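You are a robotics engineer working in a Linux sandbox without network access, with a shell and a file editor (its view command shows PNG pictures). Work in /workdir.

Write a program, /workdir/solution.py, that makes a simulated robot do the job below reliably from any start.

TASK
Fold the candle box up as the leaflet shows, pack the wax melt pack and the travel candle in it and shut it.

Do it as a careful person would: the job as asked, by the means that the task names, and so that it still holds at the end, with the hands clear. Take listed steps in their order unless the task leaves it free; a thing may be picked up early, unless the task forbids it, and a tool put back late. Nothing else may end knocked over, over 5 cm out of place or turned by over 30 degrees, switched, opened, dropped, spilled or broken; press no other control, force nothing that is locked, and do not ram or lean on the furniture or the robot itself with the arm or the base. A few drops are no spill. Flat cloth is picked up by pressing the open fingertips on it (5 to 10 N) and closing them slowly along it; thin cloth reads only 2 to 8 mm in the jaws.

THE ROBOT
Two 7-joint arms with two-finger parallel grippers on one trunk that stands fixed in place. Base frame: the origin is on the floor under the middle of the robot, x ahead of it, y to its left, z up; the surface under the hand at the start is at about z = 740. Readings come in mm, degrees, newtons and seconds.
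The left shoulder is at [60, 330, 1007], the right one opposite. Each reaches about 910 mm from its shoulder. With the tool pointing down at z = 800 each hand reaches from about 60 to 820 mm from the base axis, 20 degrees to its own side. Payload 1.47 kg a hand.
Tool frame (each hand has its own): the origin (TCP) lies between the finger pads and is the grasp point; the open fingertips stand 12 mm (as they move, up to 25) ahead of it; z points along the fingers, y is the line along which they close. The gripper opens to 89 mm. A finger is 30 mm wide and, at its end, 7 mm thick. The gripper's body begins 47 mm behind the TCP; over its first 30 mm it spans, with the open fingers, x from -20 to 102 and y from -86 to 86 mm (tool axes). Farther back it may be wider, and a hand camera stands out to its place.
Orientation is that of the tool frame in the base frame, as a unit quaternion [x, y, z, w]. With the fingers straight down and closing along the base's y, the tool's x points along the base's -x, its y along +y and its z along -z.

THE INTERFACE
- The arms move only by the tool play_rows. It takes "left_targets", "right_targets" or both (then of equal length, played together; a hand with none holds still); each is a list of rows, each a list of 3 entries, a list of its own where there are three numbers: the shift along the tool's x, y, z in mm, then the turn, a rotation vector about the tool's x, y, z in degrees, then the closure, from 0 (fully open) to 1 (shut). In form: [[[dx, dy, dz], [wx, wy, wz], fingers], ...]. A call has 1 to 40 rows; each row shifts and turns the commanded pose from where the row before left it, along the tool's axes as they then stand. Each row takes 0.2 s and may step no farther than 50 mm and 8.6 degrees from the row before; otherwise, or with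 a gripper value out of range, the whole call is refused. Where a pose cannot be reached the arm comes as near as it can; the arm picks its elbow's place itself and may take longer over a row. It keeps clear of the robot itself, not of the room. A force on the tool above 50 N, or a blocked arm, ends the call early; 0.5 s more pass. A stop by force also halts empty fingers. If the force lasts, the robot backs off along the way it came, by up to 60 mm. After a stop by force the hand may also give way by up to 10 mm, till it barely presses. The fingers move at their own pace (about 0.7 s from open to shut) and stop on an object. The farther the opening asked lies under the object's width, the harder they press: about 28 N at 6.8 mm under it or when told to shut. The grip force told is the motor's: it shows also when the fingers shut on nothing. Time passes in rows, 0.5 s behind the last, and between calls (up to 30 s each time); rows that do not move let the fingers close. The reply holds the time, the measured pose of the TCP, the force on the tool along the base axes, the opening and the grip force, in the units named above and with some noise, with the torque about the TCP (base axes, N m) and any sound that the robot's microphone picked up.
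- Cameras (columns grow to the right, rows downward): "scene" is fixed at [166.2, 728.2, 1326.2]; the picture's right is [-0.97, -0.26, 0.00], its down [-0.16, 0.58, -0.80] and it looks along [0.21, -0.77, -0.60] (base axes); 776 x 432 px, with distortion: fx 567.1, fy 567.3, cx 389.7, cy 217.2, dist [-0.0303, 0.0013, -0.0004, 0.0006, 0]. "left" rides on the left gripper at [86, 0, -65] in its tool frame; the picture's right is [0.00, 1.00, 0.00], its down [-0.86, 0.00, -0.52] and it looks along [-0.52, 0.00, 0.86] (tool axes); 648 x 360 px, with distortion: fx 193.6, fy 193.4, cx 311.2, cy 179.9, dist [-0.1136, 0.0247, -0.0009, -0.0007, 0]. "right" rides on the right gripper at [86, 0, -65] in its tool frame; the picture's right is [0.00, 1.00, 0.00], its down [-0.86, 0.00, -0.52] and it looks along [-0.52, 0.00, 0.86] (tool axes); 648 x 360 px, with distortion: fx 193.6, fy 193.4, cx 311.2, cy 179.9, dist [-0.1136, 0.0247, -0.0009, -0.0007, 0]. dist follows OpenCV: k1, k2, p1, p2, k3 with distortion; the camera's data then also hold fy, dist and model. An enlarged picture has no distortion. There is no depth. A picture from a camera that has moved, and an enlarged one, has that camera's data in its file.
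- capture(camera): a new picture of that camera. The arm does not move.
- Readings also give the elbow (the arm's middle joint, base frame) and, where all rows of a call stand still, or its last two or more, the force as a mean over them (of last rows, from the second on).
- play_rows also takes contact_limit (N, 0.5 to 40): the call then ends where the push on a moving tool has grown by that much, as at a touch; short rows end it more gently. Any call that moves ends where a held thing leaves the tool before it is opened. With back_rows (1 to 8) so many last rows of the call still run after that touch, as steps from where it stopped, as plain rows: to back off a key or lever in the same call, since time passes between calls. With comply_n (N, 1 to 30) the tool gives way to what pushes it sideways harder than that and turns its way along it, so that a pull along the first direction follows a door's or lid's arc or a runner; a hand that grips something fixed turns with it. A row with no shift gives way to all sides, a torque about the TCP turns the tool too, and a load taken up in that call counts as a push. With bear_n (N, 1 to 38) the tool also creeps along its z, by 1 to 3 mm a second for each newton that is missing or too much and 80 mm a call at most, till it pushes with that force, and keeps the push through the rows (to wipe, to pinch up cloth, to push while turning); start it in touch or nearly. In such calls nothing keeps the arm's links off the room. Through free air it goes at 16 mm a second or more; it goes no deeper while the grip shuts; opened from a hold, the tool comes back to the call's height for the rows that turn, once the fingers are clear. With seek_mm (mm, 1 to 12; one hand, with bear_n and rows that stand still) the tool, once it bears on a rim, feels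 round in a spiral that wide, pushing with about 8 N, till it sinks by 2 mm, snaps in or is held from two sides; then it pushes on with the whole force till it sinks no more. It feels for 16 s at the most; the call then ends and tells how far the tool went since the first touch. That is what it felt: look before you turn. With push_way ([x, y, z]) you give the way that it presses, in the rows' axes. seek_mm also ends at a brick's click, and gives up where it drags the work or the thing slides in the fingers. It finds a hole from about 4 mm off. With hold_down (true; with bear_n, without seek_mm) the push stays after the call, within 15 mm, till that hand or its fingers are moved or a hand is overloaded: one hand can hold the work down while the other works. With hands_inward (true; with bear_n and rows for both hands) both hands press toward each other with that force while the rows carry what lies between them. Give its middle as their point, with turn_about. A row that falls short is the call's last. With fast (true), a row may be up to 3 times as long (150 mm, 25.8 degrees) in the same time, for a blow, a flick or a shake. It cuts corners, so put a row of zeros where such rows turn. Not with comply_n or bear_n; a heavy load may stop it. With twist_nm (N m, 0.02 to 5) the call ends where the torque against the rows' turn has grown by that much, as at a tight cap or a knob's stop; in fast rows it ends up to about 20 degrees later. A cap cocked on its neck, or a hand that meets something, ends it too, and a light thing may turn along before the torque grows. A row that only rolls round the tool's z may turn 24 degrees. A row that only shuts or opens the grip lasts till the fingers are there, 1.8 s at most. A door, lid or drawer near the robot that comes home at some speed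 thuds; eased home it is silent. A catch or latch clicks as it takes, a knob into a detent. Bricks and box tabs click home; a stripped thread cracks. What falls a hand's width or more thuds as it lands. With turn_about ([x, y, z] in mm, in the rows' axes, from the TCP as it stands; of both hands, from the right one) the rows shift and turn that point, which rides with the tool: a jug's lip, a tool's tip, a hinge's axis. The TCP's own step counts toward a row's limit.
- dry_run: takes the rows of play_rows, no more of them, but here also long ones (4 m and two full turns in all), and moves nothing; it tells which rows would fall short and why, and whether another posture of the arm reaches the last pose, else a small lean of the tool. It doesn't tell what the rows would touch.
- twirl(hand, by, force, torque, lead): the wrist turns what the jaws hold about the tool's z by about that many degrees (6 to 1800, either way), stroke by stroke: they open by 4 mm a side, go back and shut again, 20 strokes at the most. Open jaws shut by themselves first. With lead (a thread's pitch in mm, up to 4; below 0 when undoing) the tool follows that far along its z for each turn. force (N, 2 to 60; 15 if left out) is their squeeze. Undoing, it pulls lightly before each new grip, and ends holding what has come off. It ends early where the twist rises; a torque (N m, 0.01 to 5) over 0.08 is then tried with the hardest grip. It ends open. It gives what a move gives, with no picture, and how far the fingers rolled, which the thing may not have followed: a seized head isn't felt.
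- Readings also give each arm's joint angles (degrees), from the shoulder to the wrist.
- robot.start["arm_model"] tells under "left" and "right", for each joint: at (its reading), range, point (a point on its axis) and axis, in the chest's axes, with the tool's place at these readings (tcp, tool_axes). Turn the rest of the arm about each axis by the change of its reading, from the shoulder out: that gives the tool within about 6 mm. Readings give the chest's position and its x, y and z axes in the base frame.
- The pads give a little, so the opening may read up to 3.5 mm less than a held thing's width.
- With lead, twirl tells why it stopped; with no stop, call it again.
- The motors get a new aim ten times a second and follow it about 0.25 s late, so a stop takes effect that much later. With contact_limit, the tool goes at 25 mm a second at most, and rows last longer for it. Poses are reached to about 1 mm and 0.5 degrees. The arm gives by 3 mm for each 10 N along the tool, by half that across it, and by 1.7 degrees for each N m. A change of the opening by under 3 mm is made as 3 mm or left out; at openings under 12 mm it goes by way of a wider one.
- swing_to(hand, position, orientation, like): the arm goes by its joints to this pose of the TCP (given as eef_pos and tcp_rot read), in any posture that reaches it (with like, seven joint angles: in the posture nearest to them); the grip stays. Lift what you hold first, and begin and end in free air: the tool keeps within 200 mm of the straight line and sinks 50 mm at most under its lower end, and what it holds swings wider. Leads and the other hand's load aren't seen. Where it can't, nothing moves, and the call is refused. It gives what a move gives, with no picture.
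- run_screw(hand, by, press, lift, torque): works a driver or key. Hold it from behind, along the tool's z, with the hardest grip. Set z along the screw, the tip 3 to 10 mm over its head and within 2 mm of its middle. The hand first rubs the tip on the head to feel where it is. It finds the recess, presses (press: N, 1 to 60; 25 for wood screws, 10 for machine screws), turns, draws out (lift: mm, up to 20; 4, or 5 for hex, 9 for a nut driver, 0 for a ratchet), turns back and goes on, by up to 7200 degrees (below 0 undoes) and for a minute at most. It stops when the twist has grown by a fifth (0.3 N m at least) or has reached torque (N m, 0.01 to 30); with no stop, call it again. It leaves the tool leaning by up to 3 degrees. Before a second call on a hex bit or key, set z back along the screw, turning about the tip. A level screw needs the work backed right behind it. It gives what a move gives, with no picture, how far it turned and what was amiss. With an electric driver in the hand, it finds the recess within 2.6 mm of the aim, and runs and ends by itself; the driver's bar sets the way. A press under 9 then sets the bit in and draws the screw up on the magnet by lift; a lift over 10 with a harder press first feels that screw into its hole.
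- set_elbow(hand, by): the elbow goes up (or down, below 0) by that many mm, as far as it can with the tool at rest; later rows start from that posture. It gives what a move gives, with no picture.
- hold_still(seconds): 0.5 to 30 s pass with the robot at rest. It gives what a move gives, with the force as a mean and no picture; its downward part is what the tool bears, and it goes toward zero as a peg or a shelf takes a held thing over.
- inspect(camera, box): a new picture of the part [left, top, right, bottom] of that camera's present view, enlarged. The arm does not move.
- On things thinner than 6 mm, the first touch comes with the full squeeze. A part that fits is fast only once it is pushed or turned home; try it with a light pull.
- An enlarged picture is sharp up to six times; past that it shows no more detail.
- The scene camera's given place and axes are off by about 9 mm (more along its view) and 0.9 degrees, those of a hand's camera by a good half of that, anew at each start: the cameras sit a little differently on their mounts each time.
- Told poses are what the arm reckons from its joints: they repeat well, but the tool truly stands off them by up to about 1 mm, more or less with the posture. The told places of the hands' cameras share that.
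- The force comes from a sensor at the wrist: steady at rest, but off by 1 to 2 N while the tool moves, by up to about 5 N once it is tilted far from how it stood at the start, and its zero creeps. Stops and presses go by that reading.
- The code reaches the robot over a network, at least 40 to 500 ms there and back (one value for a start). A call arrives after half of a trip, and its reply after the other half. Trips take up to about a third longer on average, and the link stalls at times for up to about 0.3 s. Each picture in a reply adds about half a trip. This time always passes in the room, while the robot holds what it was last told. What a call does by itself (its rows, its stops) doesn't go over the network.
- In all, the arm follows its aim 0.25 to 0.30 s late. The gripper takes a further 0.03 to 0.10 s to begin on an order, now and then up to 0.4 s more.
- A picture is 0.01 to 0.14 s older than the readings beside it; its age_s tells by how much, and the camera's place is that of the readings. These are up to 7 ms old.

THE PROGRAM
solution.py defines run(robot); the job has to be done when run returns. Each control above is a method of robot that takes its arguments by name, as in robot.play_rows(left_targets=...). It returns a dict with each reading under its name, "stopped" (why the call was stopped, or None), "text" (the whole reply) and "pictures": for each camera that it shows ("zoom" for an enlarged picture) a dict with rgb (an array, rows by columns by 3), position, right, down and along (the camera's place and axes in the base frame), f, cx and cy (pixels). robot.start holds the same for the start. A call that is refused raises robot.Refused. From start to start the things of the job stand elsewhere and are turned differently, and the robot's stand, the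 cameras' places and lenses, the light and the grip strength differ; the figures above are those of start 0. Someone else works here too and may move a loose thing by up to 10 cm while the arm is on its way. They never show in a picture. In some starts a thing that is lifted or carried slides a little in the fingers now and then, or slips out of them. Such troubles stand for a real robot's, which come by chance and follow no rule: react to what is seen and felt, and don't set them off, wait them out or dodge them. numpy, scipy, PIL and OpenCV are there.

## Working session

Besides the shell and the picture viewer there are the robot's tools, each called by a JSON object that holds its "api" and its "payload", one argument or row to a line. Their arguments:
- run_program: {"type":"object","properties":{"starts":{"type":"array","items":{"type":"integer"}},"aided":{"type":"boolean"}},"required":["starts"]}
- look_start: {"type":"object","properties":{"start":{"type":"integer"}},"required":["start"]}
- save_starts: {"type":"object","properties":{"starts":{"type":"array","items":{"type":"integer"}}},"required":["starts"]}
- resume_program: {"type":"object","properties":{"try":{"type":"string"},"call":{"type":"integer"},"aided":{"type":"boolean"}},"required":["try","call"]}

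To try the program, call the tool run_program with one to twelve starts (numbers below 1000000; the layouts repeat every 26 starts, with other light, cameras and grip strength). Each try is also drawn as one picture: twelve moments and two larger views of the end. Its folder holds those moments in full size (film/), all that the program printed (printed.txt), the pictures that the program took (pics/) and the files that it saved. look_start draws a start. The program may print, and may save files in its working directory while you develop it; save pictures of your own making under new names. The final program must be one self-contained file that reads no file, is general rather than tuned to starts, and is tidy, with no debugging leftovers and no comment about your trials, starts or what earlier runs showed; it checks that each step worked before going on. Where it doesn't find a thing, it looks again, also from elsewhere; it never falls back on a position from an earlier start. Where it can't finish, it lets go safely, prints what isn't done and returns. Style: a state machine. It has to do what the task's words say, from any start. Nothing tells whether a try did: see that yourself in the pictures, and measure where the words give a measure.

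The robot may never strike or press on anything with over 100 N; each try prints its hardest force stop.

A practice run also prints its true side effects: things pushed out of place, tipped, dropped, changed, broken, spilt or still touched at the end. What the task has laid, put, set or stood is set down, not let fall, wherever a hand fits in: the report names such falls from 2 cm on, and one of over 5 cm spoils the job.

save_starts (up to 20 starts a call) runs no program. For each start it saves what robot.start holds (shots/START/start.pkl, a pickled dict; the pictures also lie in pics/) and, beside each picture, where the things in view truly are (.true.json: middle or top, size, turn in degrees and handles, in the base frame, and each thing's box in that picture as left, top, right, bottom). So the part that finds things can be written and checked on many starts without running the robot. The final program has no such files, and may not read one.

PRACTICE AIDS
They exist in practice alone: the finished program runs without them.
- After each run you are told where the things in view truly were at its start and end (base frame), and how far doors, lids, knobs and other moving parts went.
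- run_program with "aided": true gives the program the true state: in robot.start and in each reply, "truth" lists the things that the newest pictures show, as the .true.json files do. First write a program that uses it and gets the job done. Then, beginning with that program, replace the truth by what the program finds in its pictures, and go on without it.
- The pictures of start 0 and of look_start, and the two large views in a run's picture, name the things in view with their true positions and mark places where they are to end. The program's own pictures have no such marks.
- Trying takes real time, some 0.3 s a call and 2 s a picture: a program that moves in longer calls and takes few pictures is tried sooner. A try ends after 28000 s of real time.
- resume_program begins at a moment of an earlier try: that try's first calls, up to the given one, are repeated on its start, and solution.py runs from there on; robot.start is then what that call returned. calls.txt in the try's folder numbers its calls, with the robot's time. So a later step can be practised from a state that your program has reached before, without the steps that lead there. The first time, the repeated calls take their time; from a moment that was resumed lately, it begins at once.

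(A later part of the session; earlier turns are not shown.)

```bash
cd /workdir; ls; wc src/*.py
```

```text
__pycache__
dev
pics
runs
shots
solution.py
src
start0
   157   1478  12123 src/dev_tail.py
    91    385   6434 src/fake.py
   486   2708  23034 src/p1_base.py
   402   2460  19799 src/p2_vision.py
   916   5239  46426 src/p3_job.py
  2052  12270 107816 total
```

```bash
cd /workdir; cat src/p1_base.py
```

```text
"""Folds the candle box, packs the wax melt pack and the travel candle in it and shuts it.

The job is a state machine (class Job). Every state looks first, acts, and checks what it did.
Motions are written in the box frame: origin in the middle of the box floor on the table,
+Y toward the lid, +X toward the side that is nearer to the robot, z up. The "front" hand works
at the front wall, the "rear" hand at the lid. Lengths are in mm, angles in degrees, forces in N.
"""
import copy
import re
from collections import Counter, namedtuple
from contextlib import suppress
from functools import partial
from itertools import product, takewhile

import cv2
import numpy as np
from scipy.spatial.transform import Rotation

TABLE = 740.0
X, Y, UP = np.eye(3)


class Failed(Exception):
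    """A step did not work."""


# ---------------------------------------------------------------------------- geometry

def vec(*values):
    return np.array(values, float)


def sind(angle):
    return np.sin(np.radians(angle))


def cosd(angle):
    return np.cos(np.radians(angle))


def turn(axis, angle):
    """The rotation about a unit axis."""
    return cv2.Rodrigues(np.radians(angle) * np.asarray(axis, float))[0]


def rotation_between(start, end):
    """The rotation vector that takes one frame to another, in the first one's axes."""
    return Rotation.from_matrix(start.T @ end).as_rotvec(degrees=True)


def unit(vector):
    return vector / np.linalg.norm(vector)


def frame(z, x):
    z = unit(z)
    x = unit(x - z * (x @ z))
    return np.column_stack([x, np.cross(z, x), z])


def cuboid(low, high):
    return np.array(list(product(*zip(low, high))), float)


# ---------------------------------------------------------------------------- arms and grippers

OPEN = 88.8
PAD_HALF_WIDTH = 15.0
PAD_THICKNESS = 6.5
GRIPPER_SOLIDS = [cuboid((-24, -56, z - 28), (36, 56, z)) for z in range(-44, -200, -28)] + [
    cuboid((30, -22, -104), (114, 22, -60)), cuboid((-58, -22, -124), (-24, 22, -76))]
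# Balls round the gripper, with some room: x, y, z in the tool frame and the radius.
GRIPPER_BALLS = np.array([(0, 0, -240, 50), (0, 0, -205, 50), (0, 0, -170, 50),
                          (-38, 0, -100, 32), (60, 0, -82, 28), (93, 0, -82, 30),
                          *((0, side * y, z, radius) for side in (1, -1) for y, z, radius in
                            ((22, -130, 42), (22, -75, 42), (62, -42, 26), (30, 0, 28)))], float)
# Balls round an arm, with more room: the link (upper arm, elbow, forearm, wrist), the percentage
# of its length, the offset to the arm's outer side and the radius.
ARM_BALLS = np.array([(0, 0, -85, 76), (0, 20, -85, 76), (0, 40, -85, 76), (0, 40, 0, 76), (0, 80, 0, 76),
                      (1, 0, -25, 74), (1, 0, 50, 74), (1, 45, 65, 62), (1, 90, 55, 62),
                      (2, 45, 0, 68), (2, 60, 0, 68), (2, 75, 0, 68), (2, 85, 40, 58), (2, 100, 45, 58),
                      (3, 0, 0, 64), (3, 0, -20, 64), (3, 50, -10, 64)])
MAST = vec(-95, 0)      # the post between the robot's arms

Way = namedtuple("Way", "position axes closure")


def tool(camera, lean=0.0, toward=0.0):
    """Fingers down, the camera at one azimuth, the wrist leant toward another."""
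    upright = frame(-UP, vec(cosd(camera), sind(camera), 0))
    return turn((-sind(toward), cosd(toward), 0), lean) @ upright


def tip_depth(width):
    """How far the fingertips stand ahead of the TCP at this opening."""
    return np.sqrt(55.0 ** 2 - (width / 2 - 8.9) ** 2) - 29.8


FINGER_EDGE = (-PAD_HALF_WIDTH, 0, tip_depth(0))    # the shut fingertips' edge away from the camera


def closure(width):
    return float(np.clip(1 - width / OPEN, 0, 1))


def divide(start, end, count):
    """So many even steps from one waypoint to the next."""
    spin = np.radians(rotation_between(start.axes, end.axes))
    return [Way(start.position + share * (end.position - start.position),
                start.axes @ cv2.Rodrigues(share * spin)[0], end.closure)
            for share in np.arange(1, count + 1) / count]


def steps_needed(start, end, step):
    shift = np.linalg.norm(end.position - start.position)
    spin = rotation_between(start.axes, end.axes)
    most = 23.0 if shift < 0.01 and np.linalg.norm(spin[:2]) < 0.01 else 8.0
    return int(np.ceil(max(shift / step, np.linalg.norm(spin) / most, 0.5) - 1e-6))


def gripper_balls(position, axes):
    return np.c_[position + GRIPPER_BALLS[:, :3] @ axes.T, GRIPPER_BALLS[:, 3]]


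def crowding(balls, others):
    """Grows as two sets of balls overlap; each is given moment by moment, or once if it is at rest."""
    if balls.ndim == others.ndim == 3:
        balls, others = balls[:len(others)], others[:len(balls)]
    ours, theirs = balls[..., :, None, :], others[..., None, :, :]
    overlap = ours[..., 3] + theirs[..., 3] - np.linalg.norm(ours[..., :3] - theirs[..., :3], axis=-1)
    return ((np.maximum(0, overlap.max(axis=(0, 2))) / 13) ** 3).sum()


class Chain:
    """An arm's kinematics, for choosing postures that later rows can follow."""

    def __init__(self, start, name):
        model = start["arm_model"][name]
        chest, axes = np.array(start["chest position"]), np.array(start["chest axes"]).T
        self.outward = 1 if name == "left" else -1
        self.home = np.array(model["at"])
        self.low, self.high = np.array(model["range"]).T
        self.points = np.array(model["point"]) @ axes.T + chest
        self.axes = np.array(model["axis"]) @ axes.T
        self.axes /= np.linalg.norm(self.axes, axis=1, keepdims=True)
        self.tcp = axes @ model["tcp"] + chest
        self.tool = Rotation.from_matrix(axes @ np.array(model["tool_axes"]).T).as_matrix()
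        self.side_room = np.inf if name == "left" else 450.0

    def forward(self, joints):
        """The tool's position and axes, and each joint's point and axis."""
        spin, shift = np.eye(3), np.zeros(3)
        points, axes = np.empty((7, 3)), np.empty((7, 3))
        for i, angle in enumerate(joints - self.home):
            points[i], axes[i] = spin @ self.points[i] + shift, spin @ self.axes[i]
            spin = spin @ turn(self.axes[i], angle)
            shift = points[i] - spin @ self.points[i]
        return spin @ self.tcp + shift, spin @ self.tool, points, axes

    @staticmethod
    def jacobian(position, points, axes):
        return np.vstack([np.cross(axes, position - points).T / 300, axes.T])

    def solve(self, way, joints):
        """The joints at a waypoint, found by the least motion from these; None if out of reach."""
        for _ in range(30):
            position, axes, points, joint_axes = self.forward(joints)
            spin = axes @ cv2.Rodrigues(axes.T @ way.axes)[0].ravel()
            error = np.concatenate([(way.position - position) / 300, spin])
            size = np.linalg.norm(error)
            if size < 1e-3:
                return joints
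            jacobian = self.jacobian(position, points, joint_axes)
            damped = jacobian @ jacobian.T + 1e-4 * np.eye(6)
            change = jacobian.T @ np.linalg.solve(damped, error * min(1, 0.3 / size))
            joints = joints + np.degrees(change)
        return None

    def limbs(self, position, tool_axes, points, axes):
        """Balls round the arm, from the shoulder to the wrist."""
        shoulder, elbow, wrist = points[[1, 3, 5]]
        bend = wrist - axes[4] * (axes[4] @ (wrist - elbow))
        starts = np.array([shoulder, elbow, bend, wrist])
        ends = np.array([points[2], (bend + wrist) / 2, wrist, position - 247 * tool_axes[:, 2]])
        link, percent, offset, radius = ARM_BALLS.T
        return np.c_[starts[link] + (ends - starts)[link] * percent[:, None] / 100
                     + self.outward * axes[[1, 3, 5, 5]][link] * offset[:, None], radius]

    def strains(self, joints):
        """Penalties for an arm far out, near the mast or its shoulder, a low elbow, singularities and limits."""
        position, tool_axes, points, axes = pose = self.forward(joints)
        elbow, wrist, flange = self.outward * vec(points[3], points[5], position - 280 * tool_axes[:, 2])[:, 1]
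        beyond = max(elbow + 85 * abs(axes[3, 1]), wrist + 15, flange) + 55 - self.side_room
        limbs = self.limbs(*pose)
        gap = (np.linalg.norm(limbs[:, :2] - MAST, axis=1) - limbs[:, 3]).min()
        cramp = np.linalg.norm(limbs[-5:, None, :3] - limbs[:5, :3], axis=-1).min()
        ease = np.linalg.svd(self.jacobian(position, points, axes), compute_uv=False)[-1]
        margin = np.delete(np.minimum(joints - self.low, self.high - joints), 3).min()
        shortfalls = (beyond, 47 - gap, 140 - cramp, 1250 - points[3, 2], 0.35 - ease, 30 - abs(joints[5]), 30 - margin)
        return ((np.maximum(0, shortfalls) / (17, 8, 13, 60, 0.055, 9, 13)) ** (4, 2, 3, 2, 2, 2, 4)
                * (5, 1, 1, 1, 1, 1, 2))

    def swing_strain(self, path):
        """Grows as a swing takes the arm near things, or the tool down or off the straight line."""
        places = np.array([self.forward(joints)[0] for joints in path])
        astray = np.linalg.norm(places - np.linspace(places[0], places[-1], len(path)), axis=1).max()
        sunk = places[[0, -1], 2].min() - places[:, 2].min()
        return max(self.strains(joints)[:2].sum() for joints in path) + (astray / 110) ** 4 + (sunk / 25) ** 4

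    def balls(self, joints):
        """Balls round the arm and the gripper."""
        pose = self.forward(joints)
        return np.vstack([self.limbs(*pose), gripper_balls(*pose[:2])])

    def follow(self, joints, ways):
        """The joints at each waypoint when rows lead through them, and the worst strain on the way."""
        worst, here, path = self.strains(joints), ways[0], []
        for way in ways:
            count = steps_needed(here, way, 20.0)
            if count > 1:
                for row in divide(here, way, (count + 2) // 3):
                    reached = self.solve(row, joints)
                    joints = joints if reached is None else reached
                    worst = np.maximum(worst, 500 if reached is None else self.strains(joints))
                here = way
            path.append(joints)
        return path, worst.sum()

    def postures(self, way):
        """Some easy postures at a waypoint that differ in the elbow's place or the wrist's roll.

        None has the upper arm upright, as a swing may then end with the shoulder turned any way.
        """
        offset = way.position - self.points[0]
        bearing = -self.outward * np.degrees(np.arctan2(offset[1], offset[0]))
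        found = []
        for swivel, tilt, roll in product((0, -35, 35, -70, 70), (-15, 15, -45, 45), (-110, 110)):
            joints = self.solve(way, vec(bearing + swivel, tilt, -swivel, 120, 0, 60, roll))
            if joints is not None:
                joints = (joints + 180) % 360 - 180
                if (self.strains(joints).sum() < 50 and np.all((self.low < joints) & (joints < self.high))
                        and abs(joints[1]) > 8 and all(np.abs(joints - other).max() > 10 for other in found)):
                    found.append(joints)
        return found


# How an arm may follow waypoints: by rows alone, or after a swing into a posture. transit holds its
# balls on the way to the first waypoint, limbs the arm's balls at each of them.
Course = namedtuple("Course", "swing cost transit limbs")
Swing = namedtuple("Swing", "start end posture")


class Hand:
    """One hand: its readings and its last waypoint (aim)."""

    def __init__(self, name, readings):
        self.name, self.readings = name, readings
        self.chain = Chain(readings, name)
        self.aim = Way(self.position, self.axes, closure(self.width))

    def read(self, key):
        return np.array(self.readings[f"{self.name}_{key}"], float)

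    position = property(lambda self: self.read("eef_pos"))
    axes = property(lambda self: Rotation.from_quat(self.read("tcp_rot")).as_matrix())
    force = property(lambda self: self.read("contact_force"))
    width = property(lambda self: float(self.read("grip_width")))
    joints = property(lambda self: self.read("joint angles"))

    def aim_where_it_is(self):
        self.aim = Way(self.position, self.axes, self.aim.closure)

    def shifted(self, shift=(0, 0, 0), width=None):
        """The present aim, shifted along the base axes."""
        return Way(self.aim.position + shift, self.aim.axes,
                   self.aim.closure if width is None else closure(width))

    def aloft(self, way, other, room=200):
        """A waypoint near this one with room for a swing, also from the other hand's position."""
        x, y, z = way.position + 60 * UP
        if np.hypot(x - other[0], y - other[1]) < room:
            y = other[1] + room * self.chain.outward
        return Way(vec(min(x, 560), y, max(z, TABLE + 210)), way.axes, self.aim.closure)

    def courses(self, ways, other=None):
        """The courses for following waypoints; with the other hand's position, also those with a swing."""
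        chain = self.chain

        def rows(joints, start, end, count):
            return chain.follow(joints, [start, *divide(start, end, count)])
        options = [(None, *rows(self.joints, self.aim, ways[0], 9))]
        if other is not None:
            for room in (200, 120, 0):
                start = self.aloft(self.aim, other, room)
                rising, at_first = rows(self.joints, self.aim, start, 3)
                if at_first < 20:
                    break
            for end in (self.aloft(ways[0], other), start._replace(axes=ways[0].axes)):
                for posture in chain.postures(end):
                    swinging = np.linspace(rising[-1], posture, 10)
                    sinking, at_last = rows(posture, end, ways[0], 4)
                    effort = 5 + np.abs(posture - rising[-1]).sum() / 300 + chain.swing_strain(swinging)
                    options.append((Swing(start, end, posture), [*rising, *swinging, *sinking],
                                    at_first + at_last / 2 + effort))
        found = []
        for swing, transit, cost in options:
            path, strain = chain.follow(transit[-1], ways)
            found.append(Course(swing, strain + cost / (1 if swing else 2), np.array([*map(chain.balls, transit[1:])]),
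                                np.array([chain.limbs(*chain.forward(at)) for at in path])))
        return found

    def solids(self):
        """Convex hulls of the gripper's body and the forearm, which may hide things."""
        position, axes = self.position, self.axes
        links = [*self.chain.forward(self.joints)[2][3:6], position - 230 * axes[:, 2]]
        block = cuboid((-48,) * 3, (48,) * 3)
        return ([position + solid @ axes.T for solid in GRIPPER_SOLIDS]
                + [point + block for a, b in zip(links, links[1:]) for point in np.linspace(a, b, 5)])


# One step of a rehearsed state: each hand's waypoint, and the hands that approach theirs in it.
Moment = namedtuple("Moment", "ways approaching")


class Body:
    """Moves both hands through waypoints given in the base frame."""

    def __init__(self, robot):
        self.robot = robot
        self.readings = dict(robot.start)
        self.left, self.right = self.hands = [Hand(n, self.readings) for n in ("left", "right")]
        self.script = []

    def call(self, control, **arguments):
        try:
            reply = getattr(self.robot, control)(**arguments)
        except self.robot.Refused as refusal:
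            raise Failed(f"{control} was refused: {refusal}") from None
        self.readings.update(reply)
        return reply

    def require(self, fine, trouble):
        if not fine:
            raise Failed(trouble)

    def wait(self, seconds):
        self.call("hold_still", seconds=seconds)

    def move(self, hand, *ways, **options):
        return self.play({hand: ways}, **options)

    def play(self, paths, step=35.0, **options):
        """Plays equally long lists of waypoints together; returns the last reply."""
        hands, legs = list(paths), list(zip(*paths.values()))
        for _ in range(12):
            rows, last = [], [hand.aim for hand in hands]
            for leg in legs:
                count = max(steps_needed(a, b, step) for a, b in zip(last, leg))
                rows += zip(*(divide(a, b, count) for a, b in zip(last, leg)))
                last = leg
            reply = self.play_rows(hands, rows[:40], options)
            stop, done = reply["stopped"], 40
            if stop and "left the tool" in stop:
                row = re.search(r"row (\d+)", stop)
                done = int(row.group(1)) - 1 if row else 0
            elif stop and "as was asked" in stop:
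                return reply
            elif stop:
                raise Failed(stop)
            legs = rows[done:]
            if not legs:
                return reply
        raise Failed("the move was interrupted again and again")

    def play_rows(self, hands, rows, options):
        targets = {}
        for hand, ways in zip(hands, zip(*rows)):
            targets[hand.name + "_targets"] = [
                [(a.axes.T @ (b.position - a.position)).tolist(),
                 rotation_between(a.axes, b.axes).tolist(), b.closure]
                for a, b in zip((hand.aim, *ways), ways)]
        reply = self.call("play_rows", **targets, **options)
        misses = re.findall(r"short by ([\d.]+) mm and ([\d.]+) degrees", reply["text"])
        for hand, way in zip(hands, rows[-1]):
            hand.aim = way
            if reply["stopped"] or misses:
                hand.aim_where_it_is()
            elif "bear_n" in options:
                hand.aim = way._replace(position=hand.position)
        if any(float(mm) > 4 or float(degrees) > 4 for mm, degrees in misses):
            raise Failed("a pose was out of reach")
        return reply

    def bear(self, hand, force, direction, seconds=2.0, stay=False, shift=(0, 0, 0)):
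        """Pushes along a direction of the base frame; with stay, till the hand is next moved."""
        if force > 15 and -hand.force @ direction < 4:
            self.bear(hand, 8, direction, 1.0, stay)
        way = hand.aim.axes.T @ unit(direction)
        keep = {"hold_down": True} if stay else {}
        return self.move(hand, *[hand.shifted(shift)] * round(seconds / 0.2), step=3, bear_n=force,
                         push_way=way.tolist(), **keep)

    def rise(self, height, *hands):
        """Lifts hands straight up into free air, where aim and pose agree again."""
        self.play({hand: [hand.shifted(UP * max(0, TABLE + height - hand.aim.position[2]))] * 2
                   for hand in hands})
        for hand in hands:
            if (np.linalg.norm(hand.position - hand.aim.position) > 1.5
                    or np.linalg.norm(rotation_between(hand.axes, hand.aim.axes)) > 1):
                hand.aim_where_it_is()

    def approach(self, hovers):
        """Takes hands to waypoints in free air, the farther one first, in postures fit for what is to follow."""
        ahead = self.moments_ahead(hovers)
        waiting = sorted(hovers, key=lambda hand: hovers[hand].position[0])
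        while waiting:
            hand = waiting.pop()
            courses = self.best_courses(hand, ahead, bool(waiting))
            for other in waiting:
                self.give_way(other, courses[0].transit)
            self.take_course(hand, hovers[hand], courses)

    def other(self, hand):
        return self.right if hand is self.left else self.left

    def moments_ahead(self, hovers):
        """What the script expects from this approach on."""
        while self.script and not self.script[0].approaching:
            self.script.pop(0)
        self.script = self.script[1:]
        return [Moment({hand.name: hovers.get(hand, hand.aim) for hand in self.hands}, ()), *self.script]

    def courses_ahead(self, hand, other, ahead, may_swing):
        """A hand's courses up to its next approach, past the other hand's gripper."""
        ahead = list(takewhile(lambda moment: hand.name not in moment.approaching, ahead))
        gripper = np.array([gripper_balls(*moment.ways[other.name][:2]) for moment in ahead])
        return [course._replace(cost=course.cost + crowding(course.limbs, gripper))
                for course in hand.courses([moment.ways[hand.name] for moment in ahead],
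                                           other.position if may_swing else None)]

    def best_courses(self, hand, ahead, other_is_free):
        """A hand's courses that suit what lies ahead of both arms; best first."""
        other = self.other(hand)
        standing = other.chain.balls(other.joints)
        for may_swing in (False, True):
            theirs = self.courses_ahead(other, hand, ahead, may_swing and other_is_free)
            ours = self.courses_ahead(hand, other, ahead, may_swing)
            costs = [our.cost + (0 if other_is_free else crowding(our.transit, standing))
                     + min(their.cost + crowding(our.limbs, their.limbs) for their in theirs) for our in ours]
            if costs[0] < 12:
                break
        return [ours[i]._replace(cost=costs[i]) for i in np.argsort(costs)]

    def give_way(self, hand, transit):
        """Moves a hand toward its own side till its arm is clear of the other's transit."""
        ways = [hand.shifted(distance * hand.chain.outward * Y) for distance in range(0, 301, 50)]
        for way, joints in zip(ways, hand.chain.follow(hand.joints, ways)[0]):
            if crowding(transit, hand.chain.balls(joints)) < 2:
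                break
        if way is not ways[0]:
            courses = hand.courses([way], self.other(hand).position)
            self.take_course(hand, way, sorted(courses, key=lambda course: course.cost + crowding(
                transit, course.transit[-1]) + crowding(course.transit, transit[0])))

    def take_course(self, hand, way, courses):
        """Goes to a waypoint by the first of these courses for which the robot finds a way."""
        for course in courses:
            self.require(course.cost < courses[0].cost + 100, f"the {hand.name} arm found no safe way")
            if course.swing is None or self.swing(hand, *course.swing):
                break
        self.move(hand, way, step=45.0)

    def swing(self, hand, start, end, posture):
        """Goes by rows to one waypoint and by the joints to another; tells whether the robot would."""
        if hand.aim is not start:
            self.move(hand, start, step=45.0)
            hand.aim = start
        try:
            self.call("swing_to", hand=hand.name, position=end.position.tolist(), like=posture.tolist(),
                      orientation=Rotation.from_matrix(end.axes).as_quat().tolist())
        except Failed:
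            return False
        hand.aim = end
        self.require(np.linalg.norm(hand.position - end.position) < 5 and np.abs(hand.joints - posture).max() < 40,
                     "the arm did not reach its posture")
        return True
```

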